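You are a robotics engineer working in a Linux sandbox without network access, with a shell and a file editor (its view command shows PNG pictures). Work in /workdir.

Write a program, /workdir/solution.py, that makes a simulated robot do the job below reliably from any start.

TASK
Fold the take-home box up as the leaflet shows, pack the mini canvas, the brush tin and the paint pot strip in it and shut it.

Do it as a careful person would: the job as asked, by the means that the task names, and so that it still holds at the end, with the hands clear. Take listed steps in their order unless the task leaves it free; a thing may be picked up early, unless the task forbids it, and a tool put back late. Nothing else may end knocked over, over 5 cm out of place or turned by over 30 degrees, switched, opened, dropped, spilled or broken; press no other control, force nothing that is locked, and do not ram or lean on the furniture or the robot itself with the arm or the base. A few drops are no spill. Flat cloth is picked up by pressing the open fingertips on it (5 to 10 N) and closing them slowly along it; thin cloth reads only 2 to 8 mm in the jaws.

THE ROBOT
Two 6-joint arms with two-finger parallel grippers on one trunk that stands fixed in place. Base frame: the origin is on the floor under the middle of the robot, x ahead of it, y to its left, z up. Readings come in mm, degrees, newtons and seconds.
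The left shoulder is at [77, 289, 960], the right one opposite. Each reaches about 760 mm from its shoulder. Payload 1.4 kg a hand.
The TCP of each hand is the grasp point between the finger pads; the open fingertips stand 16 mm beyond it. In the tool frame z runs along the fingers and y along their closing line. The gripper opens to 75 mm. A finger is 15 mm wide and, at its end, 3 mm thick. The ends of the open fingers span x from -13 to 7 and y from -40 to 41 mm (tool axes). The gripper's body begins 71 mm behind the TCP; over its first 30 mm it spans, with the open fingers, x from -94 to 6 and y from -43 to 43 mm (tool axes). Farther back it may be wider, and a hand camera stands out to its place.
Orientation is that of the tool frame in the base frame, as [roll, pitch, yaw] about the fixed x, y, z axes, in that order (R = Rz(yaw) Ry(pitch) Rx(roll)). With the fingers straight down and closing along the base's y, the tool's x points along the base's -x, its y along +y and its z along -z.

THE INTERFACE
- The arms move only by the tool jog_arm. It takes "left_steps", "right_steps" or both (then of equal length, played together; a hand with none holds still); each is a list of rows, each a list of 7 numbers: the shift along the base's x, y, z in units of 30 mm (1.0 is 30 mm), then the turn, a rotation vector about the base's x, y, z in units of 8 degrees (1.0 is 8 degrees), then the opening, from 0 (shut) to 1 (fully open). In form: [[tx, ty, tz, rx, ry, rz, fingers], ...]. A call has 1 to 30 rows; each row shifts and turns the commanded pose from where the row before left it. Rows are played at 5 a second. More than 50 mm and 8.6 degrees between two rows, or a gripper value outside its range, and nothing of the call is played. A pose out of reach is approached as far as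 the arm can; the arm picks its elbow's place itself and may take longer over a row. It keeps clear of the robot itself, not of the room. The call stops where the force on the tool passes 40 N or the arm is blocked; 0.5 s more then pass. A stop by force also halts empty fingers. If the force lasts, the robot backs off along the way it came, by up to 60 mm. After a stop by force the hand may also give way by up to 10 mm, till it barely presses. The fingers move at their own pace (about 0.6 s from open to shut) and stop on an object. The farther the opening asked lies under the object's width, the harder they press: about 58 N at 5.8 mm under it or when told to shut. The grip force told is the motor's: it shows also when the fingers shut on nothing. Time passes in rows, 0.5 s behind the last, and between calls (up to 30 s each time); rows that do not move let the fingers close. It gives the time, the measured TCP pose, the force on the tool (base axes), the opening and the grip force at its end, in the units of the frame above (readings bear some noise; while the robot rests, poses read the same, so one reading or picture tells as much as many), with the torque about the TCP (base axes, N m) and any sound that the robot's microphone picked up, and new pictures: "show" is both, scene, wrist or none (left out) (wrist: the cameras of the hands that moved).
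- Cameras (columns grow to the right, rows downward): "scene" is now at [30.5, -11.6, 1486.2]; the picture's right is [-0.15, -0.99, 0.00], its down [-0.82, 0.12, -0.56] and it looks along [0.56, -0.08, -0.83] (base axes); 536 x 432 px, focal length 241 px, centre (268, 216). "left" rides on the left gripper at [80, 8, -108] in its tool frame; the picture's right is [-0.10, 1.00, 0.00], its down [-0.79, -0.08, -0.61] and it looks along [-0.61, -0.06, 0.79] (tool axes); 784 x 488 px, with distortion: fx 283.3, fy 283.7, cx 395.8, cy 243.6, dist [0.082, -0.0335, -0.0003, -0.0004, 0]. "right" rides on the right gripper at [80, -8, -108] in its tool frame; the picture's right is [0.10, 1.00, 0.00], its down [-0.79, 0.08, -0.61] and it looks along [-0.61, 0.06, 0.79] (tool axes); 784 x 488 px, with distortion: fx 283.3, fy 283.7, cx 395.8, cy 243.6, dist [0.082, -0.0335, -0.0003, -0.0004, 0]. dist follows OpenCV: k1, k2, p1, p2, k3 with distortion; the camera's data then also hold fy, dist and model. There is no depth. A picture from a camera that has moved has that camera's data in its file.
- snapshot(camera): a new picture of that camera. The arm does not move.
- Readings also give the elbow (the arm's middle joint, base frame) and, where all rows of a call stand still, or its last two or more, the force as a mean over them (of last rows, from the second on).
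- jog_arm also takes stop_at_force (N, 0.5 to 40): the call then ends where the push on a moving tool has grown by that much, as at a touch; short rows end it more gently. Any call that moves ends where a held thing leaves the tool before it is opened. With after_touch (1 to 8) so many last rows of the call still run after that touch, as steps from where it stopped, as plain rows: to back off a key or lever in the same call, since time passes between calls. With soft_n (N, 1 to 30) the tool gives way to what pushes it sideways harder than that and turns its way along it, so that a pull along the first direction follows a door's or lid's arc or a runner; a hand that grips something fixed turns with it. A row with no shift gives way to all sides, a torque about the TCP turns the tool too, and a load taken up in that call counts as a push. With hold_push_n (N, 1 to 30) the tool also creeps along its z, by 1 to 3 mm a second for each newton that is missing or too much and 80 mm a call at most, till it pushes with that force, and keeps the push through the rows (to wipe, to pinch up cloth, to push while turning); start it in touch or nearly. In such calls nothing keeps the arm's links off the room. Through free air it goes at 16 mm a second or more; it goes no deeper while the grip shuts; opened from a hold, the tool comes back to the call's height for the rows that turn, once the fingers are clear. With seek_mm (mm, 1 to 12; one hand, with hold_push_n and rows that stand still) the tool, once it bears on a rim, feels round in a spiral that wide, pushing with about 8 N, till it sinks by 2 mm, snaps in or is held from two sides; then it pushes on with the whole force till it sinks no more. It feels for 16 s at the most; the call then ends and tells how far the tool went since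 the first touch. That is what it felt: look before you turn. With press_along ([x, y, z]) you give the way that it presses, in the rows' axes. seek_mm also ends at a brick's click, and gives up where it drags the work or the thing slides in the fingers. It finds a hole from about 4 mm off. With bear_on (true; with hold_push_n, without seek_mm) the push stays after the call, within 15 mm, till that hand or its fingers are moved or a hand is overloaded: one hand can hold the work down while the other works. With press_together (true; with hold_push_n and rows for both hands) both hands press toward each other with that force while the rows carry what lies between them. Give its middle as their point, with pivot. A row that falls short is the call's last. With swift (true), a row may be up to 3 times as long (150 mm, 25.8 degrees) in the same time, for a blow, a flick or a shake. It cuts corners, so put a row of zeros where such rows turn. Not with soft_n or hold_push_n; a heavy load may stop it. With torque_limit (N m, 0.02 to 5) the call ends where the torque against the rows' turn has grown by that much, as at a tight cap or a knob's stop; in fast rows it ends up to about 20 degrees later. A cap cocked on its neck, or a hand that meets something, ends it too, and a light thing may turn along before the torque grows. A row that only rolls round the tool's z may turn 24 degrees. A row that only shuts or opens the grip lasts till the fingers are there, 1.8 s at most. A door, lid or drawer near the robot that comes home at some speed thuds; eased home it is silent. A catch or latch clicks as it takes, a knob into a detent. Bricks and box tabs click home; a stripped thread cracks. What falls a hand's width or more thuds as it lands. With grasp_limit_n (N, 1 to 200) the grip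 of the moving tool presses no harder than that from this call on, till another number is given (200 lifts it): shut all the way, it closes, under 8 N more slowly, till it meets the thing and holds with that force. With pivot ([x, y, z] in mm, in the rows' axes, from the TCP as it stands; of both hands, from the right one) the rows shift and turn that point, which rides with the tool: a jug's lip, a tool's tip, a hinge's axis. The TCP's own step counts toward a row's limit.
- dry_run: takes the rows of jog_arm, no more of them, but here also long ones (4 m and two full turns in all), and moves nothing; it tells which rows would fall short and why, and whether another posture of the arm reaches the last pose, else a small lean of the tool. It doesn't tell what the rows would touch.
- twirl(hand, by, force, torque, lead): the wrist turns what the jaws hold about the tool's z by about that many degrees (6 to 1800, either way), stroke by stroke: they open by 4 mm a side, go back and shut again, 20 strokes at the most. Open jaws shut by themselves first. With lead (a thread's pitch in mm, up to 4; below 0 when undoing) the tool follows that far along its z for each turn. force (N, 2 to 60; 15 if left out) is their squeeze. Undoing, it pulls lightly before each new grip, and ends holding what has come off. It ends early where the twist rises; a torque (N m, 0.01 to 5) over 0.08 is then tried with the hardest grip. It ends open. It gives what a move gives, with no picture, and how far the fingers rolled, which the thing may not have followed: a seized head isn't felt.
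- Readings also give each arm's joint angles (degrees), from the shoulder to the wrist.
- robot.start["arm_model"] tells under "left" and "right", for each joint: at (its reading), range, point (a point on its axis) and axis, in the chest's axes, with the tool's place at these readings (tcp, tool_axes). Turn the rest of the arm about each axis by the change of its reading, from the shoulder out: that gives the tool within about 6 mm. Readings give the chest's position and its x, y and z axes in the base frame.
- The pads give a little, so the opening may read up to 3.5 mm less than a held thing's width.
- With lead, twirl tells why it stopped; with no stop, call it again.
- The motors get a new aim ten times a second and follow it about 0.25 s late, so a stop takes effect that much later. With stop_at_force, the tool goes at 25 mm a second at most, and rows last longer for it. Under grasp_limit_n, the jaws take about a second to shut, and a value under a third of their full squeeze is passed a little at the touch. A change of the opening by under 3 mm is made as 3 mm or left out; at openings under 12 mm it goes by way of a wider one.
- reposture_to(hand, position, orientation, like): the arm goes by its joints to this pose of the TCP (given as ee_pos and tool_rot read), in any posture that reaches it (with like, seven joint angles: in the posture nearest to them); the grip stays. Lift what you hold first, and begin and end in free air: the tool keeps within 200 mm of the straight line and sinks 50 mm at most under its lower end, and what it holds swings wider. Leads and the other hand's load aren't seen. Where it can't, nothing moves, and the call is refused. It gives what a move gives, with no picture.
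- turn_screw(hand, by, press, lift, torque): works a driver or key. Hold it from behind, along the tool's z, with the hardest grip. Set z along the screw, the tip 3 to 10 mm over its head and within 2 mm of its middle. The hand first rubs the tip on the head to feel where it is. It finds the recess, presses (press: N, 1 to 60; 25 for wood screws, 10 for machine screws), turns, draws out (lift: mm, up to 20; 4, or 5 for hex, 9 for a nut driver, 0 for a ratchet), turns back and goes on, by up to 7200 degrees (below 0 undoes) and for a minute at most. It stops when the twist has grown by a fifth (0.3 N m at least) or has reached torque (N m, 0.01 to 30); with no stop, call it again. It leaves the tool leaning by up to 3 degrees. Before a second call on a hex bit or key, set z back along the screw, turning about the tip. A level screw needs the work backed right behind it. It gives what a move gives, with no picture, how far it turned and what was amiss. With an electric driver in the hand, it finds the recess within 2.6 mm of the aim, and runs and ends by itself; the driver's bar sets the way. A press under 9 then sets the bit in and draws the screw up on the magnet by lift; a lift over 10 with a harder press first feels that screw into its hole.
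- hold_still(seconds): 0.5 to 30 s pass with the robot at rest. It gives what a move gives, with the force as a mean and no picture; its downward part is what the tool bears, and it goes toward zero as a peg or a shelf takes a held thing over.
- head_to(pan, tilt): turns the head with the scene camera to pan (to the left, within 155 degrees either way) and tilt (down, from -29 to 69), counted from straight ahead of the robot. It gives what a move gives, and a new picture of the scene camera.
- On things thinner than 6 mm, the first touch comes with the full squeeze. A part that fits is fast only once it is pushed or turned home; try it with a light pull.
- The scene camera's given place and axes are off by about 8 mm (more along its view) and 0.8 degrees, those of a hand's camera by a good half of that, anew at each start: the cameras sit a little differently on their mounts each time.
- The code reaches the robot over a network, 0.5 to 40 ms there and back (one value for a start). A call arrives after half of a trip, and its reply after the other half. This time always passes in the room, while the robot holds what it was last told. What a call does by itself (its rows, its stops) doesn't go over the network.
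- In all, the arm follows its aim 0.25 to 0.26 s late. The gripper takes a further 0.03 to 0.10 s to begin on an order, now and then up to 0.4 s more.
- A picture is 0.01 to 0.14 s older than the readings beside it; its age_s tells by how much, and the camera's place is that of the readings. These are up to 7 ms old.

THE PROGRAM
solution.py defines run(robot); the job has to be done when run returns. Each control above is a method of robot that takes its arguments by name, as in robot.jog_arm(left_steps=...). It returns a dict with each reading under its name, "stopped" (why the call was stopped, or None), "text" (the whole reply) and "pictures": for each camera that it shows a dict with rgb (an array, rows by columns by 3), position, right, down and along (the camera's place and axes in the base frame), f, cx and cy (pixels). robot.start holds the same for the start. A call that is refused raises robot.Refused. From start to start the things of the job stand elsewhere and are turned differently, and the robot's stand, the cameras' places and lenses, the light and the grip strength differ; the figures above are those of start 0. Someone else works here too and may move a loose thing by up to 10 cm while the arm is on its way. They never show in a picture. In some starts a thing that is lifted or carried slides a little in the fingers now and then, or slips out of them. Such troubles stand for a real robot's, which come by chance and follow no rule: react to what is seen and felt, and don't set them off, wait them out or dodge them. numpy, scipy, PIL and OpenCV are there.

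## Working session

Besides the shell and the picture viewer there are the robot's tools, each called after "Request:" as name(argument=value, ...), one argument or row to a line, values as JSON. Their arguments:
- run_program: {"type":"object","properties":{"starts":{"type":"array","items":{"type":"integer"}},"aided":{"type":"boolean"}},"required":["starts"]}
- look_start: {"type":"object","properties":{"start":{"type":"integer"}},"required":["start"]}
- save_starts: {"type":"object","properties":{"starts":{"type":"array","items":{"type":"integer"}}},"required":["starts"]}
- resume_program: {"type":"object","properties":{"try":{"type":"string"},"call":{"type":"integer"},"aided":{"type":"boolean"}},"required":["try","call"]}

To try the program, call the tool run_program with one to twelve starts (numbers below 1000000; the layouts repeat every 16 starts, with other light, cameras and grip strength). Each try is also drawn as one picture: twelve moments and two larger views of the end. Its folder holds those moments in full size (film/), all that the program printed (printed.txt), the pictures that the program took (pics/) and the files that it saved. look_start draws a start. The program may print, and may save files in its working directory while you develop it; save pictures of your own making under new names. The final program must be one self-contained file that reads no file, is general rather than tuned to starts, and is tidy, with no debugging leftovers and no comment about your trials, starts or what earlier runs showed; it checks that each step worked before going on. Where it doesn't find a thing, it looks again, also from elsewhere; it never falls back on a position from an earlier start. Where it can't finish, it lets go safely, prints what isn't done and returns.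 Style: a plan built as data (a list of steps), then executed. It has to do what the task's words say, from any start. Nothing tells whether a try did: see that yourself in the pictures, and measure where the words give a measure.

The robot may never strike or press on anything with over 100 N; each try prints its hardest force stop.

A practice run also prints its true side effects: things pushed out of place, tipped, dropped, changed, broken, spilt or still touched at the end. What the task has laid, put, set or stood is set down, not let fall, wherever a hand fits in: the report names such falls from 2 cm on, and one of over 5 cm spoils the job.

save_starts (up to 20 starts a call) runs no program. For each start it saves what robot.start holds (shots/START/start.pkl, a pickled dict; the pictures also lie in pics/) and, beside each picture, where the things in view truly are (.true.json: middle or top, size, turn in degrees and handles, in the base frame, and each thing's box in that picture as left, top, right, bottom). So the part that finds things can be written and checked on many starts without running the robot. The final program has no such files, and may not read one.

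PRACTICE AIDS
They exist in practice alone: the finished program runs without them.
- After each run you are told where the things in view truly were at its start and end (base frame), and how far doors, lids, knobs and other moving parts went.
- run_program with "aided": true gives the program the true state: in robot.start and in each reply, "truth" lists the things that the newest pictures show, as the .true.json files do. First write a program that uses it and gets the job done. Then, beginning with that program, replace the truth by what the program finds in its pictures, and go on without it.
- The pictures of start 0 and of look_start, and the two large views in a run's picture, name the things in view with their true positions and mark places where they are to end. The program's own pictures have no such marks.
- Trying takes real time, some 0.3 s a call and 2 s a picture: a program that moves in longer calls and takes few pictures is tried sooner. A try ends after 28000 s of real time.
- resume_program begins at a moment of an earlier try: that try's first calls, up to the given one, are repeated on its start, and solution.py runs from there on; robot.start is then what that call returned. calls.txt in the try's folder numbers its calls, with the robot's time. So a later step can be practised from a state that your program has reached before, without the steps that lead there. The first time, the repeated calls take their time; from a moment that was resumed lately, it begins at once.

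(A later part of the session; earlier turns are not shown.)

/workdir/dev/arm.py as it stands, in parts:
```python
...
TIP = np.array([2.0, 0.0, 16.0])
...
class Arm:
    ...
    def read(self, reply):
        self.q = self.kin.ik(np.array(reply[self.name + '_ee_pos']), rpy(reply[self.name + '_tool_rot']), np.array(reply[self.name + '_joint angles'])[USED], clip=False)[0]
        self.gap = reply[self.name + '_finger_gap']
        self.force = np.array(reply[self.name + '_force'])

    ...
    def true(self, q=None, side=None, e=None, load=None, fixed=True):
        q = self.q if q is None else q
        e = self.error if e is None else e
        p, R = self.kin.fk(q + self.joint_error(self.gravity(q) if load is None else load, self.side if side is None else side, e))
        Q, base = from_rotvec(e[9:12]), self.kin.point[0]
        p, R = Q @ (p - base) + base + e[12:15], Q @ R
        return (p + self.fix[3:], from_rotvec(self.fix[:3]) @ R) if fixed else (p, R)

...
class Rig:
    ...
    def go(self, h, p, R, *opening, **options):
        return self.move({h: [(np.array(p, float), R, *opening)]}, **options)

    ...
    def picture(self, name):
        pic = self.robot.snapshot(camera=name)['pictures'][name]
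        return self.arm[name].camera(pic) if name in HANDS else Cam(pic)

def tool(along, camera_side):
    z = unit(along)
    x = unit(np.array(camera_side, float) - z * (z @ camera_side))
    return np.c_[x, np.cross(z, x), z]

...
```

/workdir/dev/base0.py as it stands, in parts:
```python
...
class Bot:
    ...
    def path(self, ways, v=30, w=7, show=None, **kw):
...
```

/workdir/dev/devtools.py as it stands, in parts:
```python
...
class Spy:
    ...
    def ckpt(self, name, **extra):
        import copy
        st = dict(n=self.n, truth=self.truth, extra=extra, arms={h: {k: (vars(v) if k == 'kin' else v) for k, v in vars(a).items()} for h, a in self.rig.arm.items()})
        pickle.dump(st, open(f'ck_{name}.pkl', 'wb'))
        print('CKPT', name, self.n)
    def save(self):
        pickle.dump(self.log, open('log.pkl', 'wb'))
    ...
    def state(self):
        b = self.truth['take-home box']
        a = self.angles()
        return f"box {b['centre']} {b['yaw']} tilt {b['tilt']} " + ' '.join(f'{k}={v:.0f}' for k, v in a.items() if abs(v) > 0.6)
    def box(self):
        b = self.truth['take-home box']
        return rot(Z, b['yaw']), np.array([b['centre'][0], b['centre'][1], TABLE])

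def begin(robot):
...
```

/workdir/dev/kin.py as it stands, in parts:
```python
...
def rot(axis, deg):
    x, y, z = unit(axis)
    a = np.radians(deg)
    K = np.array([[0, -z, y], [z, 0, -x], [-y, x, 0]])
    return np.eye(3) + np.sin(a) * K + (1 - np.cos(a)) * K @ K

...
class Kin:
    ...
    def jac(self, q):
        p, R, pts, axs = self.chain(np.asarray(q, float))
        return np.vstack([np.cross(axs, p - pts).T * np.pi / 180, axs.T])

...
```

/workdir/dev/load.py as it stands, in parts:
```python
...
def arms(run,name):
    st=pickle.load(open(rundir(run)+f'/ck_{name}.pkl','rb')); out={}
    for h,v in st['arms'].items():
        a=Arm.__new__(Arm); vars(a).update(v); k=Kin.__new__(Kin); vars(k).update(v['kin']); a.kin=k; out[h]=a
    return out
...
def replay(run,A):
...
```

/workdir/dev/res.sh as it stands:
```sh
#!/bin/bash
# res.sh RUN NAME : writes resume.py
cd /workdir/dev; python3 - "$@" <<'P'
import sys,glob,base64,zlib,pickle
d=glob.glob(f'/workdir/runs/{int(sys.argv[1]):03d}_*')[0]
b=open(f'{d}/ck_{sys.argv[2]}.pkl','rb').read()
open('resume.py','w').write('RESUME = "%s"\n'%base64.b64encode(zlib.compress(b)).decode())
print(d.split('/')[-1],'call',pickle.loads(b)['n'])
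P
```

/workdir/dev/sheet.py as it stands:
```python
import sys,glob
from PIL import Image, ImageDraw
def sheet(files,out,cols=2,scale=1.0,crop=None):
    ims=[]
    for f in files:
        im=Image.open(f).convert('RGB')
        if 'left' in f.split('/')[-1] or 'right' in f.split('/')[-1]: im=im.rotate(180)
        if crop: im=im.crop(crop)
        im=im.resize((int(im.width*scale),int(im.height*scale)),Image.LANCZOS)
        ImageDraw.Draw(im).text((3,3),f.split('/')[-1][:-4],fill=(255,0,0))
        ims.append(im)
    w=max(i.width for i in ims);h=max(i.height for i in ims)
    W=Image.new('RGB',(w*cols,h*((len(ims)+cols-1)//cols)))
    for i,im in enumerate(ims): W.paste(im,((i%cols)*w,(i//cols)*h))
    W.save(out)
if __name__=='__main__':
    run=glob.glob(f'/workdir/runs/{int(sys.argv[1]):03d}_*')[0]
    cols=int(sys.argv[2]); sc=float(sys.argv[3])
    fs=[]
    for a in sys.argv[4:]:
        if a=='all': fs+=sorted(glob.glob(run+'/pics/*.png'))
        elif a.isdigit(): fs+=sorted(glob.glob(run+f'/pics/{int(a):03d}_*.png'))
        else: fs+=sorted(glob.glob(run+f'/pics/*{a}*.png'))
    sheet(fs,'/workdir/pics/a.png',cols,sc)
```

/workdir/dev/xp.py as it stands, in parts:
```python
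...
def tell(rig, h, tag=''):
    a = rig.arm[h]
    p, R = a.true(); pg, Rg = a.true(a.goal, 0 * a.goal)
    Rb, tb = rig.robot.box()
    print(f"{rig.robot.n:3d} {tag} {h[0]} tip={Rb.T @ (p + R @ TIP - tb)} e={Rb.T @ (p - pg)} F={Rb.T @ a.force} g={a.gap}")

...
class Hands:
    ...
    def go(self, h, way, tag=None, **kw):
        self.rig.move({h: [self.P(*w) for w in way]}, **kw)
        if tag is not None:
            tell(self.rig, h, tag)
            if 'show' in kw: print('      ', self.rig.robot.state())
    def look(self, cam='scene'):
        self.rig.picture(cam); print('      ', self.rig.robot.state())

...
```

View /workdir/start0/pics/000_scene.png

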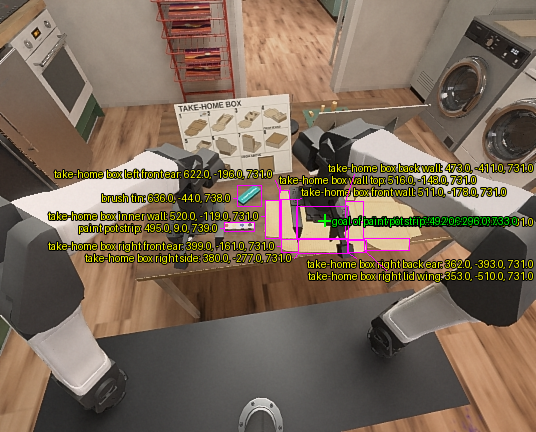

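```bash
cd /workdir/dev && cat > e6.py <<'E'
def run(robot):
    spy, rig = begin(robot)
    try:
        Rb, tb = spy.box()
        H = Hands(rig, Rb, tb)
        R0 = tool([0, 0, -1], [0, 1, 0])
        def at(x, z, th, g, *op):
            R = rot([0, -1, 0], th) @ R0
            return (np.array([x, 0, z]) + R @ [0, g / 2, 0], R, *op)
        H.go('right', [at(74, 60, -2, 75, 75), at(74, 14, -2, 75)], 'above', settle=1)
        H.go('right', [at(74, 0, -2, 75)], 'press', speed=5, show='wrist')
        spy.ckpt('p')
        H.go('right', [at(74, 0, -2, 75, 45)], 'close', grasp_limit_n=6)
        H.go('right', [at(74, 0, -2, 75, 45)], 'close', show='wrist')
        g = rig.arm['right'].gap
        x = 74 + (75 - g) / 2
        for th in (5, 12, 20, 30, 40):
            H.go('right', [at(x, 0, th, g)], f'tilt{th}', speed=5, show='wrist')
        spy.ckpt('t')
        H.go('right', [at(x, 0, 40, g, 75)], 'open', speed=5, show='wrist')
        H.go('right', [at(x + 5, 80, 20, g, 75)], 'off', speed=10, show='wrist')
        rig.robot.hold_still(seconds=10); H.look('right')
    finally:
        spy.save()
E
./res.sh 8 cal && ./mk.sh kin.py cam.py model.py fit0.py arm.py devtools.py xp.py resume.py e6.py
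```

```text
008_start3 call 24
```

Request:
resume_program(
  try="008_start3",
  call=24,
  aided=true,
)

```text
start 3: the program ran to its end; ended at 82 s after 14 calls; force stops 0; side effects: none; picture: runs/012_start3/film.png
truly, at the start (base frame, mm): take-home box middle [417.0, -124.0, 731.0], turned 177.0 degrees; mini canvas middle [399.0, 162.0, 738.0], turned -160.0 degrees; take-home box inside top [417.0, -126.0, 733.0], turned 177.0 degrees; brush tin middle [417.0, 246.0, 738.0], turned 3.0 degrees; paint pot strip middle [281.0, 88.0, 739.0], turned -134.0 degrees; take-home box inner wall middle [427.0, 54.0, 731.0], turned to -0.0 degrees (shut 90.0, open 0.0); take-home box right side middle [304.0, -118.0, 731.0], turned to 0.0 degrees (shut 90.0, open 0.0); take-home box wall top middle [425.0, 24.0, 731.0], turned to -0.0 degrees (shut 90.0, open 0.0); take-home box right front ear middle [311.0, 0.0, 731.0], turned to -0.0 degrees (shut 90.0, open 0.0); take-home box front wall middle [423.0, -6.0, 731.0], turned to -0.0 degrees (shut 90.0, open 0.0); take-home box right back ear middle [298.0, -235.0, 731.0], turned to 0.0 degrees (shut 90.0, open 0.0); take-home box back wall middle [411.0, -242.0, 731.0], turned to -0.0 degrees (shut 90.0, open 0.0); take-home box left front ear middle [536.0, -12.0, 731.0], turned to -0.0 degrees (shut 90.0, open 0.0); take-home box left side middle [530.0, -130.0, 731.0], turned to 0.0 degrees (shut 90.0, open 0.0); box leaflet middle [657.0, 44.0, 863.0], turned -90.0 degrees; take-home box right lid wing middle [302.0, -353.0, 731.0], turned to 0.0 degrees (shut 90.0, open 0.0)
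truly, at the end (base frame, mm): take-home box middle [420.0, -125.0, 731.0], turned 177.0 degrees; mini canvas middle [399.0, 162.0, 738.0], turned -160.0 degrees; take-home box inside top [420.0, -127.0, 733.0], turned 177.0 degrees; brush tin middle [417.0, 246.0, 738.0], turned 3.0 degrees; paint pot strip middle [281.0, 88.0, 739.0], turned -134.0 degrees; take-home box right side middle [307.0, -119.0, 732.0], turned to 1.0 degrees (shut 90.0, open 0.0); take-home box right front ear middle [313.0, -2.0, 732.0], turned to 0.0 degrees (shut 90.0, open 0.0); take-home box right back ear middle [301.0, -237.0, 732.0], turned to 0.0 degrees (shut 90.0, open 0.0); take-home box front wall middle [425.0, -7.0, 732.0], turned to 0.1 degrees (shut 90.0, open 0.0); take-home box back wall middle [414.0, -243.0, 732.0], turned to 0.0 degrees (shut 90.0, open 0.0); take-home box wall top middle [427.0, 23.0, 732.0], turned to -0.0 degrees (shut 90.0, open 0.0); take-home box inner wall middle [428.0, 53.0, 732.0], turned to -0.0 degrees (shut 90.0, open 0.0); take-home box left side middle [533.0, -130.0, 732.0], turned to 0.0 degrees (shut 90.0, open 0.0); take-home box right lid wing middle [305.0, -354.0, 732.0], turned to 0.0 degrees (shut 90.0, open 0.0); take-home box left front ear middle [538.0, -13.0, 732.0], turned to -0.0 degrees (shut 90.0, open 0.0); take-home box left back ear middle [527.0, -248.0, 732.0], turned to 0.0 degrees (shut 90.0, open 0.0)
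truly, parts that move: take-home box inner wall turns from 90 (shut) to 0 (open) degrees: -0 at the start, -0 to -0 on the way, -0 at the end; take-home box right side turns from 90 (shut) to 0 (open) degrees: 0 at the start, 0 to 1 on the way, 1 at the end; take-home box wall top turns from 90 (shut) to 0 (open) degrees: -0 at the start, -0 to -0 on the way, -0 at the end; take-home box right front ear turns from 90 (shut) to 0 (open) degrees: -0 at the start, -0 to -0 on the way, 0 at the end; take-home box front wall turns from 90 (shut) to 0 (open) degrees: -0 at the start, -0 to 0.2 on the way, 0.1 at the end; take-home box right back ear turns from 90 (shut) to 0 (open) degrees: 0 at the start, 0 to 0 on the way, 0 at the end; take-home box back wall turns from 90 (shut) to 0 (open) degrees: -0 at the start, -0 to -0 on the way, 0 at the end; take-home box left front ear turns from 90 (shut) to 0 (open) degrees: -0 at the start, -0 to -0 on the way, -0 at the end
 26 above r tip=[109.8  -1.4  13.3] e=[-1.7 -1.3  0.7] F=[-1.   0.7 -1.6] g=75.0
 27 press r tip=[110.3  -1.    4.6] e=[-1.  -1.   5.9] F=[ 1.1 -0.4  5. ] g=74.9
       box [417.0, -124.0, 731.0] 177.0 tilt 0 
CKPT p 27
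 28 close r tip=[110.6  -0.8   4.3] e=[-2.5 -1.   5.6] F=[ 1.  -0.4  7.1] g=55.7
 29 close r tip=[110.6  -0.8   4.3] e=[-2.5 -1.   5.6] F=[ 0.2 -0.4  6.7] g=55.7
       box [419.0, -124.0, 731.0] 177.0 tilt 0 sideN=1
 30 tilt5 r tip=[111.8  -2.3   7.6] e=[-2.4 -2.4  5.2] F=[2.  1.1 3. ] g=45.0
       box [420.0, -124.0, 731.0] 177.0 tilt 0 sideN=1
 31 tilt12 r tip=[111.4  -2.   10.7] e=[-2.3 -2.1  4.9] F=[2.2 0.5 3.8] g=45.0
       box [420.0, -124.0, 731.0] 177.0 tilt 0 sideN=1
 32 tilt20 r tip=[110.2  -2.7  14.2] e=[-2.5 -2.7  4.7] F=[1.8 1.1 2.1] g=45.0
       box [420.0, -124.0, 731.0] 177.0 tilt 0 sideN=1
 33 tilt30 r tip=[107.9  -3.   17.9] e=[-2.6 -3.   4.2] F=[2.8 1.5 2.4] g=45.0
       box [420.0, -124.0, 731.0] 177.0 tilt 0 sideN=1
 34 tilt40 r tip=[104.9  -3.4  21.5] e=[-2.8 -3.4  3.8] F=[2.8 1.1 1.3] g=45.1
       box [420.0, -124.0, 731.0] 177.0 tilt 0 sideN=1
CKPT t 34
 35 open r tip=[115.   -2.6  31.4] e=[ 6.5 -2.6 13.1] F=[2.3 0.3 3.9] g=74.7
       box [420.0, -124.0, 731.0] 177.0 tilt 0 sideN=1
 36 off r tip=[115.8  -1.9  91.8] e=[-2.1 -0.9  2.3] F=[-2.6 -1.5  0.4] g=75.0
       box [420.0, -125.0, 731.0] 177.0 tilt 0 sideN=1
       box [420.0, -125.0, 731.0] 177.0 tilt 0 sideN=1
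```

```bash
cd /workdir && ls runs/012*/pics && python3 dev/sheet.py 12 2 0.9 all | tail -1; cat runs/012*/calls.txt | tail -15 | cut -c1-250
```

```text
036_right.json
036_right.png
039_right.json
039_right.png
040_right.json
040_right.png
041_right.json
041_right.png
042_right.json
042_right.png
043_right.json
043_right.png
045_right.json
045_right.png
046_right.json
046_right.png
047_right.json
047_right.png
050_right.json
050_right.png
24 47.1 s jog_arm
25 51.9 s jog_arm
26 53.2 s jog_arm
27 54.3 s jog_arm
28 60.4 s jog_arm
29 61.1 s jog_arm
30 62.7 s jog_arm
31 63.9 s jog_arm
32 65.0 s jog_arm
33 66.3 s jog_arm
34 67.7 s jog_arm
35 69.0 s jog_arm
36 71.2 s jog_arm
37 81.7 s hold_still
38 81.7 s snapshot
```

```bash
cd /workdir && python3 - <<'E'
import sys; sys.path.insert(0,'dev')
from sheet import sheet
sheet([f'runs/012_start3/pics/{n:03d}_right.png' for n in (36,39,40,41)],'pics/a.png',2,1.7,crop=(200,60,600,300))
E
```

```text
(no output)
```

View /workdir/pics/a.png

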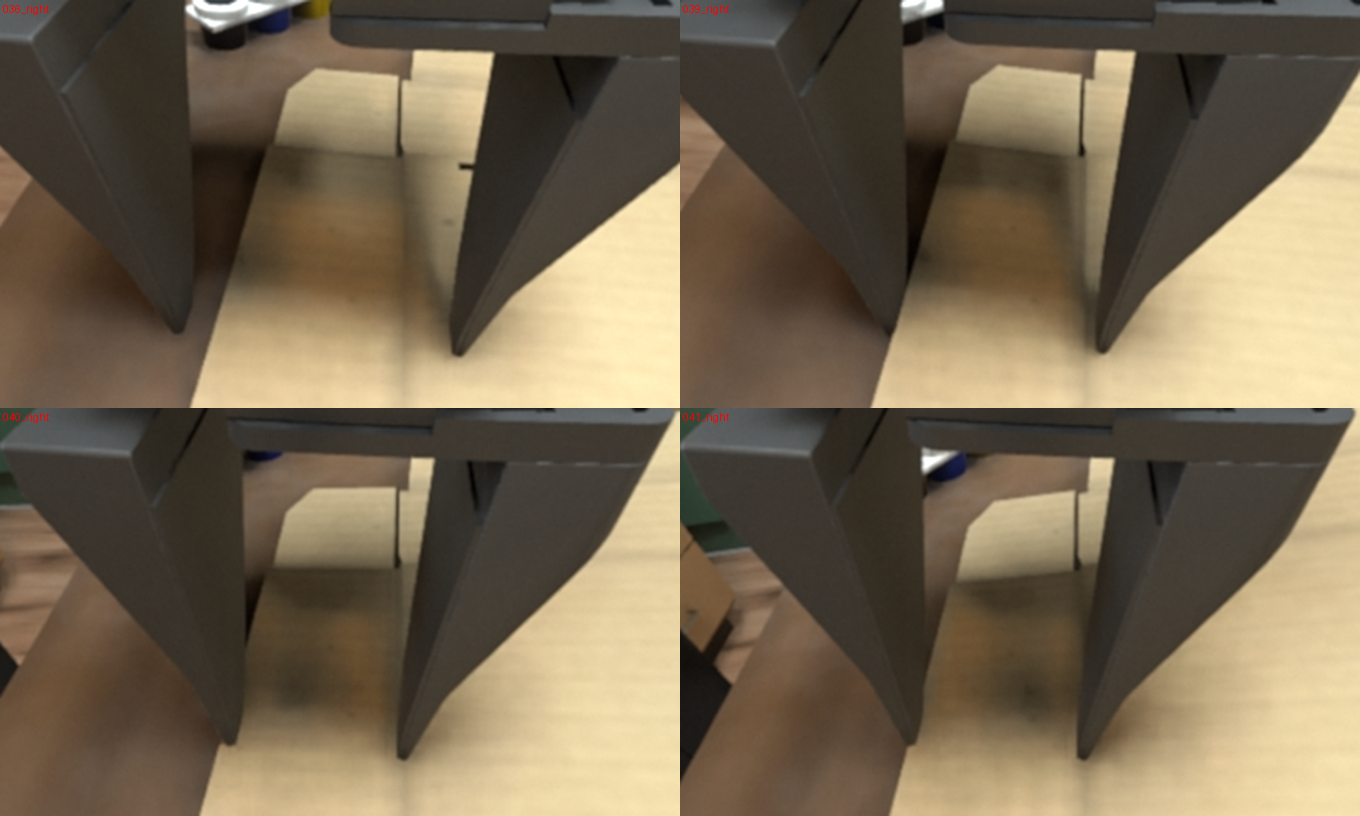

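```bash
cd /workdir && python3 - <<'E'
exec(open('dev/load.py').read())
for run in (8,12):
  A=arms(8,'cal')
  for d,b,ang in replay(run,A):
    if d['n']<25 or b is None: continue
    a=A['right']; p,R=a.true()
    tr=[t for t in d.get('truth') or [] if 'right side' in t['name']]
    tips=[b[0].T@(p+R@[2,s*a.gap/2,16]-b[1]) for s in (-1,1)]
    print(run,d['n'],d.get('time_s'),tips,d.get('right_finger_force'),d.get('right_moment'),tr and (tr[0]['now'],tr[0]['pivot']))
E
```

```text
8 25 51.6 [array([126.3 , 221.57, 154.79]), array([130.45, 146.68, 154.49])] 0.1 [-0.01, 0.0, -0.03] (0.0, [331.0, -119.0, 731.0])
8 26 53.2 [array([126.4 , 221.57, 154.79]), array([130.55, 146.69, 154.49])] 0.0 [-0.03, -0.07, -0.02] (0.0, [331.0, -119.0, 731.0])
8 27 54.3 [array([126.51, 221.58, 154.78]), array([130.67, 146.7 , 154.49])] 0.1 [-0.04, 0.0, -0.04] (0.0, [331.0, -119.0, 731.0])
8 28 55.2 [array([127.51, 221.63, 154.68]), array([131.67, 146.75, 154.39])] 0.1 [-0.04, 0.03, -0.04] (0.0, [331.0, -120.0, 731.0])
8 29 None [array([127.57, 220.63, 154.68]), array([131.72, 145.75, 154.39])] None None (0.0, [331.0, -120.0, 731.0])
8 30 60.0 [array([156.5 ,  41.88,  10.45]), array([156.5 ,  41.88,  10.45])] 33.8 [0.02, 0.04, -0.01] (0.0, [331.0, -120.0, 731.0])
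8 31 61.3 [array([150.54,  34.8 ,  13.65]), array([150.54,  34.8 ,  13.65])] 34.5 [0.03, 0.05, -0.03] (0.0, [331.0, -120.0, 731.0])
8 32 62.2 [array([151.95,  38.83,   3.12]), array([151.95,  38.83,   3.12])] 34.3 [-0.1, 0.04, -0.01] (0.0, [331.0, -121.0, 731.0])
8 33 63.4 [array([151.54,  38.78,   2.47]), array([151.54,  38.78,   2.47])] 34.0 [-0.11, 0.09, -0.17] (0.0, [332.0, -121.0, 731.0])
8 34 64.7 [array([133.94,  35.41,  11.49]), array([133.94,  35.41,  11.49])] 34.5 [0.03, 0.07, 0.0] (0.0, [332.0, -121.0, 731.0])
8 35 66.5 [array([118.71,  34.19,  31.7 ]), array([118.71,  34.19,  31.7 ])] 34.2 [0.05, -0.03, -0.07] (0.0, [332.0, -121.0, 731.0])
8 36 68.2 [array([87.33, 37.84, 44.93]), array([87.33, 37.84, 44.93])] 34.4 [0.01, -0.01, -0.08] (0.0, [332.0, -121.0, 731.0])
8 37 70.2 [array([146.48,  34.98,  72.04]), array([146.48,  34.98,  72.04])] 34.4 [0.04, -0.03, 0.04] (0.0, [332.0, -121.0, 731.0])
12 25 51.9 [array([76.37,  2.33, 12.27]), array([151.33,   1.53,   9.98])] 0.1 [0.0, 0.02, -0.01] (0.0, [331.0, -119.0, 731.0])
12 26 53.2 [array([72.29, -1.49, 14.75]), array([147.24,  -1.29,  11.94])] 0.0 [0.01, 0.04, -0.02] (0.0, [331.0, -119.0, 731.0])
12 27 54.3 [array([72.9 , -1.22,  6.12]), array([147.73,  -0.69,   3.04])] 0.1 [-0.02, -0.09, -0.02] (0.0, [331.0, -119.0, 731.0])
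12 28 60.4 [array([82.83, -1.01,  5.77]), array([138.45,  -0.62,   2.82])] 4.5 [0.02, -0.12, -0.05] (0.7, [333.0, -119.0, 731.0])
12 29 61.1 [array([82.81, -1.  ,  5.83]), array([138.42,  -0.61,   2.78])] 5.2 [-0.04, -0.12, 0.02] (0.7, [333.0, -119.0, 731.0])
12 30 62.7 [array([89.36, -2.31,  5.92]), array([134.23,  -2.24,   9.31])] 0.0 [0.01, -0.09, 0.0] (1.0, [333.0, -120.0, 731.0])
12 31 63.9 [array([89.32, -1.98,  6.27]), array([133.44,  -1.97,  15.12])] 0.1 [-0.03, -0.08, 0.01] (1.0, [333.0, -120.0, 731.0])
12 32 65.0 [array([88.94, -2.67,  6.72]), array([131.4 ,  -2.64,  21.64])] 0.0 [-0.01, -0.03, -0.03] (1.0, [333.0, -120.0, 731.0])
12 33 66.3 [array([88.19, -3.1 ,  7.03]), array([127.57,  -2.92,  28.81])] 0.0 [-0.03, -0.08, 0.01] (1.0, [333.0, -120.0, 731.0])
12 34 67.7 [array([87.37, -3.49,  7.31]), array([122.5 ,  -3.31,  35.6 ])] 0.1 [0.01, -0.03, 0.03] (1.0, [333.0, -120.0, 731.0])
12 35 69.0 [array([87.39, -2.3 ,  6.26]), array([142.61,  -2.88,  56.56])] 0.0 [0.02, -0.11, 0.01] (1.0, [333.0, -120.0, 731.0])
12 36 71.2 [array([80.53, -2.02, 78.98]), array([150.98,  -1.75, 104.71])] 0.0 [0.03, 0.05, 0.03] (1.0, [333.0, -121.0, 731.0])
12 37 81.7 [array([80.81, -1.96, 78.69]), array([151.47,  -1.88, 103.84])] 0.1 [-0.02, 0.06, 0.0] (1.0, [333.0, -121.0, 731.0])
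12 38 None [array([80.53, -2.02, 78.98]), array([150.98,  -1.75, 104.71])] None None (1.0, [333.0, -121.0, 731.0])
```

```bash
cd /workdir/dev && python3 - <<'E'
s=open('devtools.py').read()
s=s.replace("""f"box {b['centre']} {b['yaw']} tilt {b['tilt']} " + ' '.join(f'{k}={v:.0f}' for k, v in a.items() if abs(v) > 0.6)""","""f"[{b['centre'][0]:.0f},{b['centre'][1]:.0f},{b['centre'][2]:.0f}|{b['yaw']:.0f},{b['tilt']}] " + ' '.join(f'{k}={v:.1f}' for k, v in a.items() if abs(v) > 0.25)""")
open('devtools.py','w').write(s)
s=open('xp.py').read()
s=s.replace("""    print(f"{rig.robot.n:3d} {tag} {h[0]} tip={Rb.T @ (p + R @ TIP - tb)} e={Rb.T @ (p - pg)} F={Rb.T @ a.force} g={a.gap}")""",
"""    f = lambda v, k=0: ','.join(f'{x:.{k}f}' for x in v)
    print(f"{rig.robot.n} {tag} {h[0]} {f(Rb.T @ (p + R @ TIP - tb), 1)} e={f(Rb.T @ (p - pg))} F={f(Rb.T @ a.force)} g={a.gap} {rig.robot.state()}")""")
s=s.replace("""            if 'show' in kw: print('      ', self.rig.robot.state())\n""","")
open('xp.py','w').write(s)
E
cat > e6.py <<'E'
def run(robot):
    spy, rig = begin(robot)
    try:
        rig.picture('scene')
        Rb, tb = spy.box()
        H = Hands(rig, Rb, tb)
        def pinch(hinge, out, cam, back, grip, depth):
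            out = np.array([*out, 0.]); ax = np.cross(out, Z)
            R0 = tool([0, 0, -1], cam)
            def at(x, z, th, g, *op):
                R = rot(ax, th) @ R0
                return (np.array([*hinge, z]) + x * out + rot(ax, th) @ out * g / 2, R, *op)
            H.go('right', [at(-back, 60, -2, 75, 75), at(-back, 14, -2, 75)], 'above', settle=1)
            H.go('right', [at(-back, depth, -3, 75)], 'press', speed=5)
            H.go('right', [at(-back, depth, -3, 75, 45)], 'close', grasp_limit_n=grip)
            g = rig.arm['right'].gap
            x = -back + (75 - g) / 2
            for th in (-1, 0, 1, 2, 3, 4, 6, 10, 20):
                H.go('right', [at(x, depth, th, g)], f'tilt{th}', speed=5)
            H.go('right', [at(x, depth, 20, g, 75)], 'open', speed=5)
            H.go('right', [at(x + 5, 60, 10, g, 75)], 'off', speed=10)
        pinch((86.4, 0), (1, 0), [0, 1, 0], 16, 12, -6)
        H.Rb, H.tb = spy.box()
        pinch((112, 88.2), (0, 1), [-1, 0, 0], 10, 6, -2)
    finally:
        spy.save()
E
./mk.sh kin.py cam.py model.py fit0.py arm.py devtools.py xp.py resume.py e6.py
```

```text
(no output)
```

Request:
resume_program(
  try="008_start3",
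  call=24,
  aided=true,
)

```text
start 3: the program crashed; ended at 70 s after 16 calls; force stops 0; side effects: none; picture: runs/013_start3/film.png
truly, at the start (base frame, mm): take-home box middle [417.0, -124.0, 731.0], turned 177.0 degrees; mini canvas middle [399.0, 162.0, 738.0], turned -160.0 degrees; take-home box inside top [417.0, -126.0, 733.0], turned 177.0 degrees; brush tin middle [417.0, 246.0, 738.0], turned 3.0 degrees; paint pot strip middle [281.0, 88.0, 739.0], turned -134.0 degrees; take-home box inner wall middle [427.0, 54.0, 731.0], turned to -0.0 degrees (shut 90.0, open 0.0); take-home box right side middle [304.0, -118.0, 731.0], turned to 0.0 degrees (shut 90.0, open 0.0); take-home box wall top middle [425.0, 24.0, 731.0], turned to -0.0 degrees (shut 90.0, open 0.0); take-home box right front ear middle [311.0, 0.0, 731.0], turned to -0.0 degrees (shut 90.0, open 0.0); take-home box front wall middle [423.0, -6.0, 731.0], turned to -0.0 degrees (shut 90.0, open 0.0); take-home box right back ear middle [298.0, -235.0, 731.0], turned to 0.0 degrees (shut 90.0, open 0.0); take-home box back wall middle [411.0, -242.0, 731.0], turned to -0.0 degrees (shut 90.0, open 0.0); take-home box left front ear middle [536.0, -12.0, 731.0], turned to -0.0 degrees (shut 90.0, open 0.0); take-home box left side middle [530.0, -130.0, 731.0], turned to 0.0 degrees (shut 90.0, open 0.0); box leaflet middle [657.0, 44.0, 863.0], turned -90.0 degrees; take-home box right lid wing middle [302.0, -353.0, 731.0], turned to 0.0 degrees (shut 90.0, open 0.0)
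truly, at the end (base frame, mm): take-home box middle [420.0, -124.0, 732.0], turned 177.0 degrees; mini canvas middle [399.0, 162.0, 738.0], turned -160.0 degrees; take-home box inside top [420.0, -126.0, 733.0], turned 177.0 degrees; brush tin middle [417.0, 246.0, 738.0], turned 3.0 degrees; paint pot strip middle [281.0, 88.0, 739.0], turned -134.0 degrees; take-home box right side middle [307.0, -118.0, 732.0], turned to 0.0 degrees (shut 90.0, open 0.0); take-home box right front ear middle [313.0, -1.0, 732.0], turned to 0.0 degrees (shut 90.0, open 0.0); take-home box right back ear middle [301.0, -236.0, 732.0], turned to 0.0 degrees (shut 90.0, open 0.0); take-home box front wall middle [426.0, -6.0, 732.0], turned to 0.0 degrees (shut 90.0, open 0.0); take-home box back wall middle [413.0, -242.0, 732.0], turned to -0.0 degrees (shut 90.0, open 0.0); take-home box wall top middle [427.0, 24.0, 732.0], turned to -0.0 degrees (shut 90.0, open 0.0); take-home box inner wall middle [429.0, 53.0, 732.0], turned to -0.0 degrees (shut 90.0, open 0.0); take-home box left side middle [533.0, -130.0, 732.0], turned to -0.0 degrees (shut 90.0, open 0.0); take-home box right lid wing middle [305.0, -353.0, 732.0], turned to 0.0 degrees (shut 90.0, open 0.0); take-home box left front ear middle [539.0, -13.0, 732.0], turned to 0.0 degrees (shut 90.0, open 0.0); take-home box left back ear middle [526.0, -248.0, 732.0], turned to 0.0 degrees (shut 90.0, open 0.0)
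truly, parts that move: take-home box inner wall turns from 90 (shut) to 0 (open) degrees: -0 at the start, -0 to -0 on the way, -0 at the end; take-home box right side turns from 90 (shut) to 0 (open) degrees: 0 at the start, 0 to 5.2 on the way, 0 at the end; take-home box wall top turns from 90 (shut) to 0 (open) degrees: -0 at the start, -0 to -0 on the way, -0 at the end; take-home box right front ear turns from 90 (shut) to 0 (open) degrees: -0 at the start, -0 to -0 on the way, 0 at the end; take-home box front wall turns from 90 (shut) to 0 (open) degrees: -0 at the start, -0 to 0.1 on the way, 0 at the end; take-home box right back ear turns from 90 (shut) to 0 (open) degrees: 0 at the start, 0 to 0 on the way, 0 at the end; take-home box back wall turns from 90 (shut) to 0 (open) degrees: -0 at the start, -0 to -0 on the way, -0 at the end; take-home box left front ear turns from 90 (shut) to 0 (open) degrees: -0 at the start, -0 to -0 on the way, 0 at the end
27 above r 107.4,0.5,13.0 e=-0,1,0 F=1,3,1 g=75.0 [417,-124,731|177,0] 
28 press r 107.3,-0.0,4.1 e=-1,-0,12 F=-1,-1,12 g=74.9 [417,-124,731|177,0] 
29 close r 108.8,2.2,3.7 e=3,1,12 F=3,-0,14 g=57.2 [415,-123,731|177,0] 
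30 tilt-1 r 109.9,1.3,5.0 e=4,0,11 F=5,1,10 g=57.1 [415,-123,731|177,0] sideN=2.8
31 tilt0 r 109.8,0.8,5.5 e=4,-0,11 F=5,0,9 g=57.0 [415,-123,731|177,0] sideN=4.0
32 tilt1 r 110.0,0.9,6.0 e=4,-0,11 F=6,2,10 g=57.0 [415,-123,731|177,0] sideN=5.2
33 tilt2 r 114.2,-0.2,6.7 e=5,-0,12 F=3,-0,10 g=48.0 [418,-124,731|177,0] sideN=0.5
34 tilt3 r 111.9,-0.4,6.8 e=4,-1,11 F=4,-0,10 g=44.5 [417,-124,731|177,0] 
35 tilt4 r 111.9,-0.4,7.2 e=4,-1,11 F=4,0,8 g=44.5 [417,-124,731|177,0] 
36 tilt6 r 111.7,-0.8,8.0 e=4,-1,11 F=4,1,9 g=44.5 [417,-124,731|177,0] 
37 tilt10 r 111.2,-1.1,9.8 e=4,-1,11 F=4,-0,6 g=44.5 [417,-124,731|177,0] 
38 tilt20 r 109.4,2.1,13.7 e=3,2,10 F=3,1,5 g=44.6 [417,-124,731|177,0] 
39 open r 120.7,2.6,19.9 e=14,2,16 F=2,-0,9 g=74.1 [417,-124,731|177,0] 
40 off r 113.3,-2.2,66.8 e=-2,-2,2 F=-2,-1,-1 g=74.6 [420,-124,732|177,0] 
Traceback (most recent call last):
  File "solution.py", line 618, in run
    pinch((112, 88.2), (0, 1), [-1, 0, 0], 10, 6, -2)
    ~~~~~^^^^^^^^^^^^^^^^^^^^^^^^^^^^^^^^^^^^^^^^^^^^
  File "solution.py", line 607, in pinch
    H.go('right', [at(-back, 60, -2, 75, 75), at(-back, 14, -2, 75)], 'above', settle=1)
    ~~~~^^^^^^^^^^^^^^^^^^^^^^^^^^^^^^^^^^^^^^^^^^^^^^^^^^^^^^^^^^^^^^^^^^^^^^^^^^^^^^^^
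  File "solution.py", line 584, in go
    self.rig.move({h: [self.P(*w) for w in way]}, **kw)
    ~~~~~~~~~~~~~^^^^^^^^^^^^^^^^^^^^^^^^^^^^^^^^^^^^^^
  File "solution.py", line 424, in move
    paths = {h: self.joint_path(self.arm[h], way, speed) for h, way in ways.items()}
                ~~~~~~~~~~~~~~~^^^^^^^^^^^^^^^^^^^^^^^^^
  File "solution.py", line 384, in joint_path
    raise Trouble(f'the {arm.name} hand cannot reach {np.round(p)} {np.round(q)}')
<run_path>.Trouble: the right hand cannot reach [ 300. -234.  805.] [  28.    9.  138.   36.   88. -123.]
```

```bash
cd /workdir/dev && python3 - <<'E'
s=open('e6.py').read()
s=s.replace("(-1, 0, 1, 2, 3, 4, 6, 10, 20)","(0, 2, 5, 10, 20, 30)").replace("depth, 20, g, 75","depth + 4, 30, g, 75")
s=s.replace("16, 12, -6)","16, 6, -8)").replace("[-1, 0, 0], 10, 6, -2","[1, 0, 0], 10, 4, -5")
open('e6.py','w').write(s)
E
./mk.sh kin.py cam.py model.py fit0.py arm.py devtools.py xp.py resume.py e6.py
```

```text
(no output)
```

Request:
resume_program(
  try="008_start3",
  call=24,
  aided=true,
)

```text
start 3: the program ran to its end; ended at 92 s after 25 calls; force stops 0; side effects: none; picture: runs/014_start3/film.png
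truly, at the start (base frame, mm): take-home box middle [417.0, -124.0, 731.0], turned 177.0 degrees; mini canvas middle [399.0, 162.0, 738.0], turned -160.0 degrees; take-home box inside top [417.0, -126.0, 733.0], turned 177.0 degrees; brush tin middle [417.0, 246.0, 738.0], turned 3.0 degrees; paint pot strip middle [281.0, 88.0, 739.0], turned -134.0 degrees; take-home box inner wall middle [427.0, 54.0, 731.0], turned to -0.0 degrees (shut 90.0, open 0.0); take-home box right side middle [304.0, -118.0, 731.0], turned to 0.0 degrees (shut 90.0, open 0.0); take-home box wall top middle [425.0, 24.0, 731.0], turned to -0.0 degrees (shut 90.0, open 0.0); take-home box right front ear middle [311.0, 0.0, 731.0], turned to -0.0 degrees (shut 90.0, open 0.0); take-home box front wall middle [423.0, -6.0, 731.0], turned to -0.0 degrees (shut 90.0, open 0.0); take-home box right back ear middle [298.0, -235.0, 731.0], turned to 0.0 degrees (shut 90.0, open 0.0); take-home box back wall middle [411.0, -242.0, 731.0], turned to -0.0 degrees (shut 90.0, open 0.0); take-home box left front ear middle [536.0, -12.0, 731.0], turned to -0.0 degrees (shut 90.0, open 0.0); take-home box left side middle [530.0, -130.0, 731.0], turned to 0.0 degrees (shut 90.0, open 0.0); box leaflet middle [657.0, 44.0, 863.0], turned -90.0 degrees; take-home box right lid wing middle [302.0, -353.0, 731.0], turned to 0.0 degrees (shut 90.0, open 0.0)
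truly, at the end (base frame, mm): take-home box middle [417.0, -124.0, 731.0], turned 177.0 degrees; mini canvas middle [399.0, 162.0, 738.0], turned -160.0 degrees; take-home box inside top [417.0, -126.0, 733.0], turned 177.0 degrees; brush tin middle [417.0, 246.0, 738.0], turned 3.0 degrees; paint pot strip middle [281.0, 88.0, 739.0], turned -134.0 degrees; take-home box right back ear middle [298.0, -235.0, 737.0], turned to 10.6 degrees (shut 90.0, open 0.0); take-home box back wall middle [411.0, -242.0, 732.0], turned to 0.0 degrees (shut 90.0, open 0.0); take-home box right side middle [304.0, -118.0, 732.0], turned to 0.0 degrees (shut 90.0, open 0.0); take-home box right lid wing middle [302.0, -353.0, 732.0], turned to 0.0 degrees (shut 90.0, open 0.0); take-home box lid middle [405.0, -355.0, 732.0], turned to -0.0 degrees (shut 90.0, open 0.0); take-home box left back ear middle [524.0, -247.0, 732.0], turned to 0.0 degrees (shut 90.0, open 0.0); take-home box right front ear middle [310.0, -1.0, 732.0], turned to 0.0 degrees (shut 90.0, open 0.0); take-home box left lid wing middle [508.0, -363.0, 732.0], turned to -0.0 degrees (shut 90.0, open 0.0); take-home box lid flap middle [400.0, -463.0, 731.0], turned to 0.0 degrees (shut 90.0, open 0.0); take-home box left side middle [530.0, -130.0, 732.0], turned to 0.0 degrees (shut 90.0, open 0.0); take-home box front wall middle [423.0, -6.0, 732.0], turned to 0.0 degrees (shut 90.0, open 0.0)
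truly, parts that move: take-home box inner wall turns from 90 (shut) to 0 (open) degrees: -0 at the start, -0 to -0 on the way, -0 at the end; take-home box right side turns from 90 (shut) to 0 (open) degrees: 0 at the start, 0 to 8.9 on the way, 0 at the end; take-home box wall top turns from 90 (shut) to 0 (open) degrees: -0 at the start, -0 to -0 on the way, -0 at the end; take-home box right front ear turns from 90 (shut) to 0 (open) degrees: -0 at the start, -0 to -0 on the way, 0 at the end; take-home box front wall turns from 90 (shut) to 0 (open) degrees: -0 at the start, -0 to -0 on the way, 0 at the end; take-home box right back ear turns from 90 (shut) to 0 (open) degrees: 0 at the start, 0 to 34.3 on the way, 10.6 at the end; take-home box back wall turns from 90 (shut) to 0 (open) degrees: -0 at the start, -0 to 0.1 on the way, 0 at the end; take-home box left front ear turns from 90 (shut) to 0 (open) degrees: -0 at the start, -0 to -0 on the way, -0 at the end
27 above r 107.4,0.5,13.0 e=-0,1,0 F=1,3,1 g=75.0 [417,-124,731|177,0] 
28 press r 107.2,-0.1,4.0 e=-1,-0,14 F=1,-0,12 g=74.8 [417,-124,731|177,0] 
29 close r 107.8,1.0,3.7 e=2,1,14 F=2,-0,16 g=59.6 [415,-124,731|177,0] 
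30 tilt0 r 108.8,0.1,5.2 e=3,-0,13 F=5,1,11 g=59.5 [415,-124,731|177,0] sideN=3.5
31 tilt2 r 108.7,-0.4,6.2 e=3,-1,13 F=5,0,10 g=59.5 [415,-124,731|177,0] sideN=5.8
32 tilt5 r 108.6,-0.5,7.9 e=3,-1,13 F=5,1,11 g=59.4 [415,-124,731|177,0] sideN=8.9
33 tilt10 r 106.2,-0.2,9.5 e=-0,-1,12 F=2,-0,7 g=45.2 [416,-123,731|177,0] 
34 tilt20 r 105.2,-0.3,13.9 e=0,-1,12 F=2,0,6 g=45.2 [416,-123,731|177,0] 
35 tilt30 r 102.8,-0.8,17.9 e=-0,-2,11 F=3,1,5 g=45.2 [416,-123,731|177,0] 
36 open r 112.4,-1.1,27.2 e=8,-1,16 F=1,-0,1 g=74.8 [417,-124,731|177,0] 
37 off r 111.7,-1.8,67.7 e=-1,-2,3 F=-3,-2,-0 g=75.0 [417,-124,731|177,0] 
39 above r 109.9,115.0,12.9 e=-2,-1,0 F=3,0,1 g=75.0 [417,-124,731|177,0] 
40 press r 111.9,115.4,3.6 e=-0,-0,11 F=2,-2,15 g=74.8 [417,-124,731|177,0] 
41 close r 113.3,116.3,3.3 e=0,5,10 F=-1,1,16 g=56.5 [416,-126,731|178,0] 
42 tilt0 r 113.4,117.1,4.9 e=0,5,10 F=2,4,9 g=56.4 [416,-126,732|178,0] bearN=3.4
43 tilt2 r 113.5,117.3,6.4 e=0,5,10 F=2,4,10 g=56.4 [416,-126,732|178,0] bearN=5.5
44 tilt5 r 113.2,117.2,7.8 e=-0,5,10 F=2,4,10 g=56.4 [416,-126,732|178,0] bearN=8.5
45 tilt10 r 112.7,116.9,10.4 e=-1,5,10 F=1,2,11 g=56.4 [416,-126,732|178,0] bearN=13.6
46 tilt20 r 112.7,117.6,16.9 e=-0,6,12 F=-0,3,9 g=53.5 [416,-125,732|178,0] bearN=24.3
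47 tilt30 r 112.6,115.0,21.9 e=-0,6,12 F=1,2,8 g=53.5 [416,-125,732|178,0] bearN=34.3
48 open r 112.5,120.1,27.0 e=-0,10,13 F=-1,1,3 g=74.6 [416,-125,732|178,0] bearN=10.6
49 off r 108.2,120.1,67.3 e=-4,-0,2 F=-3,-1,-0 g=75.0 [417,-124,731|177,0] bearN=10.6
```

```bash
cd /workdir && python3 - <<'E'
exec(open('dev/load.py').read())
for run in (13,14):
  A=arms(8,'cal')
  for d,b,ang in replay(run,A):
    if d['n']<27 or b is None or 'right_moment' not in d: continue
    a=A['right']; p,R=a.true()
    print(run,d['n'],d.get('right_finger_force'),b[0].T@d['right_force'],b[0].T@d.get('right_moment'),ang['sideN'],ang.get('bearN'), a.q_cmd-a.q)
E
```

```text
13 27 0.0 [0.75 2.84 0.7 ] [-0.06 -0.   -0.02] 0.0 0.0 [ 0.52  1.06 -0.87  0.7   0.69 -0.55]
13 28 0.1 [-0.67 -0.64 11.7 ] [-0.07 -0.42 -0.01] 0.0 0.0 [ 0.45  2.8   1.23 -3.56  0.61  0.73]
13 29 7.9 [ 3.12 -0.24 13.9 ] [-0.09  0.15 -0.05] 0.1 0.0 [-0.3   2.71  0.98 -3.76 -0.34 -0.61]
13 30 7.7 [5.36 0.88 9.8 ] [ 0.01  0.34 -0.03] 2.8 0.0 [-1.03  2.7  -0.36 -2.34 -1.25 -1.77]
13 31 7.4 [4.98 0.46 9.3 ] [-0.04  0.35 -0.02] 4.0 0.0 [-1.02  2.53 -0.07 -2.59 -1.13 -1.66]
13 32 7.6 [5.73 1.5  9.8 ] [-0.02  0.38  0.  ] 5.2 0.0 [-0.92  2.6  -0.22 -2.44 -0.95 -1.55]
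13 33 0.0 [ 3.32 -0.33 10.3 ] [ 0.03  0.21 -0.02] 0.5 0.0 [-0.97  2.75 -0.42 -2.38 -0.7  -1.49]
13 34 0.1 [ 3.92 -0.3   9.6 ] [-0.01  0.23  0.01] 0.0 0.0 [-0.87  2.72 -0.46 -2.03 -0.76 -1.29]
13 35 0.1 [3.6  0.19 8.5 ] [-0.02  0.21 -0.01] 0.0 0.0 [-0.78  2.73 -0.53 -1.92 -0.59 -1.19]
13 36 0.1 [3.87 0.6  8.9 ] [ 0.02  0.19 -0.01] 0.0 0.0 [-0.72  2.6  -0.4  -1.91 -0.48 -1.41]
13 37 0.1 [ 3.73 -0.41  6.5 ] [-0.02  0.14 -0.03] 0.0 0.0 [-0.84  2.38 -0.25 -1.86 -0.71 -1.59]
13 38 0.1 [3.03 1.46 5.4 ] [ 0.02  0.12 -0.04] 0.0 0.0 [-0.4   2.24 -0.63 -1.48 -0.84 -1.43]
13 39 0.0 [ 1.62 -0.32  8.6 ] [-0.01  0.24  0.04] 0.0 0.0 [-0.47  2.16 -0.12 -4.58  1.07 -1.28]
13 40 0.0 [-1.66 -0.89 -1.1 ] [-0.07 -0.03  0.05] 0.0 0.0 [ 0.48 -1.49  0.75  0.03  0.93  0.8 ]
14 27 0.0 [0.75 2.84 0.7 ] [-0.06 -0.   -0.02] 0.0 0.0 [ 0.52  1.06 -0.87  0.7   0.69 -0.55]
14 28 0.1 [ 0.52 -0.37 12.3 ] [-0.06 -0.24  0.08] 0.0 0.0 [ 0.43  3.06  1.4  -4.06  0.54  0.61]
14 29 4.7 [ 1.82 -0.31 15.7 ] [-0.11 -0.15 -0.01] 0.1 0.0 [-0.15  3.    1.16 -4.16 -0.28 -0.46]
14 30 4.4 [ 5.37  0.68 10.6 ] [-0.   0.4  0. ] 3.5 0.0 [-1.12  2.93 -0.27 -2.47 -1.64 -1.86]
14 31 3.9 [ 5.09  0.27 10.3 ] [-0.03  0.43 -0.02] 5.8 0.0 [-1.08  2.88 -0.22 -2.39 -1.48 -1.74]
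14 32 4.0 [ 5.35  1.18 10.6 ] [-0.04  0.47  0.  ] 8.9 0.0 [-1.06  2.61  0.16 -2.78 -1.42 -1.64]
14 33 0.0 [ 2.21 -0.08  7.4 ] [ 0.02  0.22 -0.04] 0.0 0.0 [-0.49  2.68 -0.1  -1.7  -0.85 -1.24]
14 34 0.1 [2.39 0.33 6.1 ] [0.01 0.14 0.01] 0.0 0.0 [-0.53  2.52 -0.22 -1.35 -0.83 -1.32]
14 35 0.0 [3.03 1.46 5.1 ] [ 0.02  0.15 -0.04] 0.0 0.0 [-0.52  2.45 -0.37 -0.93 -0.68 -1.16]
14 36 0.0 [ 0.91 -0.25  1.2 ] [ 0.01 -0.02 -0.02] 0.0 0.0 [-0.36 -0.88 -0.16 -3.17  0.98 -1.02]
14 37 0.1 [-2.6  -1.94 -0.3 ] [-0.03 -0.04  0.04] 0.0 0.0 [ 0.53 -1.59  0.99 -1.22  1.23  1.19]
14 38 0.1 [0.29 0.22 1.5 ] [-0.02 -0.05 -0.01] 0.0 0.0 [-0.17  1.17  0.17 -0.65  0.68  0.87]
14 39 0.1 [2.59 0.34 1.2 ] [-0.02 -0.01 -0.01] 0.0 0.0 [-0.2   0.97 -0.52 -0.67  0.66  0.92]
14 40 0.0 [ 2.3  -1.78 14.9 ] [0.59 0.12 0.  ] 0.0 0.0 [-0.77  3.09  0.81 -3.36 -1.34 -1.19]
14 41 2.9 [-0.65  1.38 15.6 ] [0.22 0.14 0.02] 0.0 0.1 [ 0.18  2.89  0.92 -3.72 -1.26  0.07]
14 42 3.5 [2.05 4.37 9.1 ] [-0.23  0.1   0.02] -0.0 3.4 [ 0.94  2.23 -0.34 -2.1  -0.12  1.43]
14 43 3.1 [ 2.36  3.98 10.2 ] [-0.27  0.07 -0.01] -0.0 5.5 [ 0.89  2.82 -0.24 -2.33 -0.24  1.28]
14 44 2.6 [ 1.77  3.66 10.2 ] [-0.29  0.08 -0.04] -0.0 8.5 [ 0.9   2.66 -0.09 -2.39 -0.26  1.27]
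14 45 3.0 [ 0.63  2.12 11.4 ] [-0.32  0.06 -0.08] -0.0 13.6 [ 0.84  2.49  0.03 -2.38 -0.37  1.24]
14 46 6.3 [-0.3   2.99  8.7 ] [-0.26  0.    0.06] -0.0 24.3 [ 0.51  2.52 -0.09 -2.42 -0.92  1.94]
14 47 5.9 [1.34 1.65 7.7 ] [-0.21 -0.01  0.02] -0.0 34.3 [ 0.42  2.65 -0.57 -1.9  -0.96  1.65]
14 48 0.0 [-0.75  1.47  2.9 ] [-0.07  0.03 -0.01] -0.0 10.6 [ 0.36 -0.99 -0.09 -2.88 -2.47  1.45]
14 49 0.1 [-3.03 -1.36 -0.2 ] [0.02 0.04 0.02] 0.0 10.6 [-0.51 -1.18  0.68  0.75 -1.32 -0.79]
```

```bash
cd /workdir && python3 - <<'E'
exec(open('dev/load.py').read())
D=[];T=[]
for run in (8,9,10,12,13,14):
  A=arms(8,'cal')
  for d,b,ang in replay(run,A):
    if 'right_moment' not in d: continue
    for h,a in A.items():
      J=a.kin.jac(a.q)
      w=np.r_[np.array(d[h+'_force'])/1000*180/np.pi,d[h+'_moment']]
      T.append(-J.T@w); D.append(a.q_cmd-a.q)
D=np.array(D);T=np.array(T)
for j in range(6):
    X=np.c_[D[:,j],np.ones(len(D))]
    w=np.ones(len(D))
    for it in range(10):
        c=np.linalg.lstsq(X*w[:,None],T[:,j]*w,rcond=None)[0]; r=T[:,j]-X@c; w=1/np.sqrt(1+(r/(2*np.median(abs(r))))**2)
    print(j,c,c[0]*57.3,np.median(abs(r)),D[:,j].std())
print(A['right'].kin.range,A['right'].kin.point,A['right'].kin.tcp)
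E
```

```text
0 [0.68 0.06] 39.04317302167051 0.14586249897704234 0.49477244986553015
1 [0.67 0.8 ] 38.28306775939082 0.33611278564249125 1.881110278776187
2 [ 0.84 -0.  ] 48.33363732656138 0.2296723370170084 0.7292659697059073
3 [0.25 0.21] 14.516207251237539 0.1964170961705724 1.537907592716046
4 [0.01 0.05] 0.7329964848658357 0.08710488043871775 0.7476340524205917
5 [ 0.12 -0.01] 6.99220965354806 0.046257296491712355 0.7347947087412054
[[-148.  173.]
 [ -88.  118.]
 [   2.  175.]
 [ -88.   88.]
 [   2.  178.]
 [-118.  118.]] [[  60.  -299.9  919. ]
 [  77.  -289.4  959.9]
 [ 139.6 -251.1 1213.5]
 [ 354.4 -119.5 1227.3]
 [ 388.3  -98.8 1153.4]
 [ 354.5 -119.  1118. ]] [ 310.  -117.9  987.1]
```

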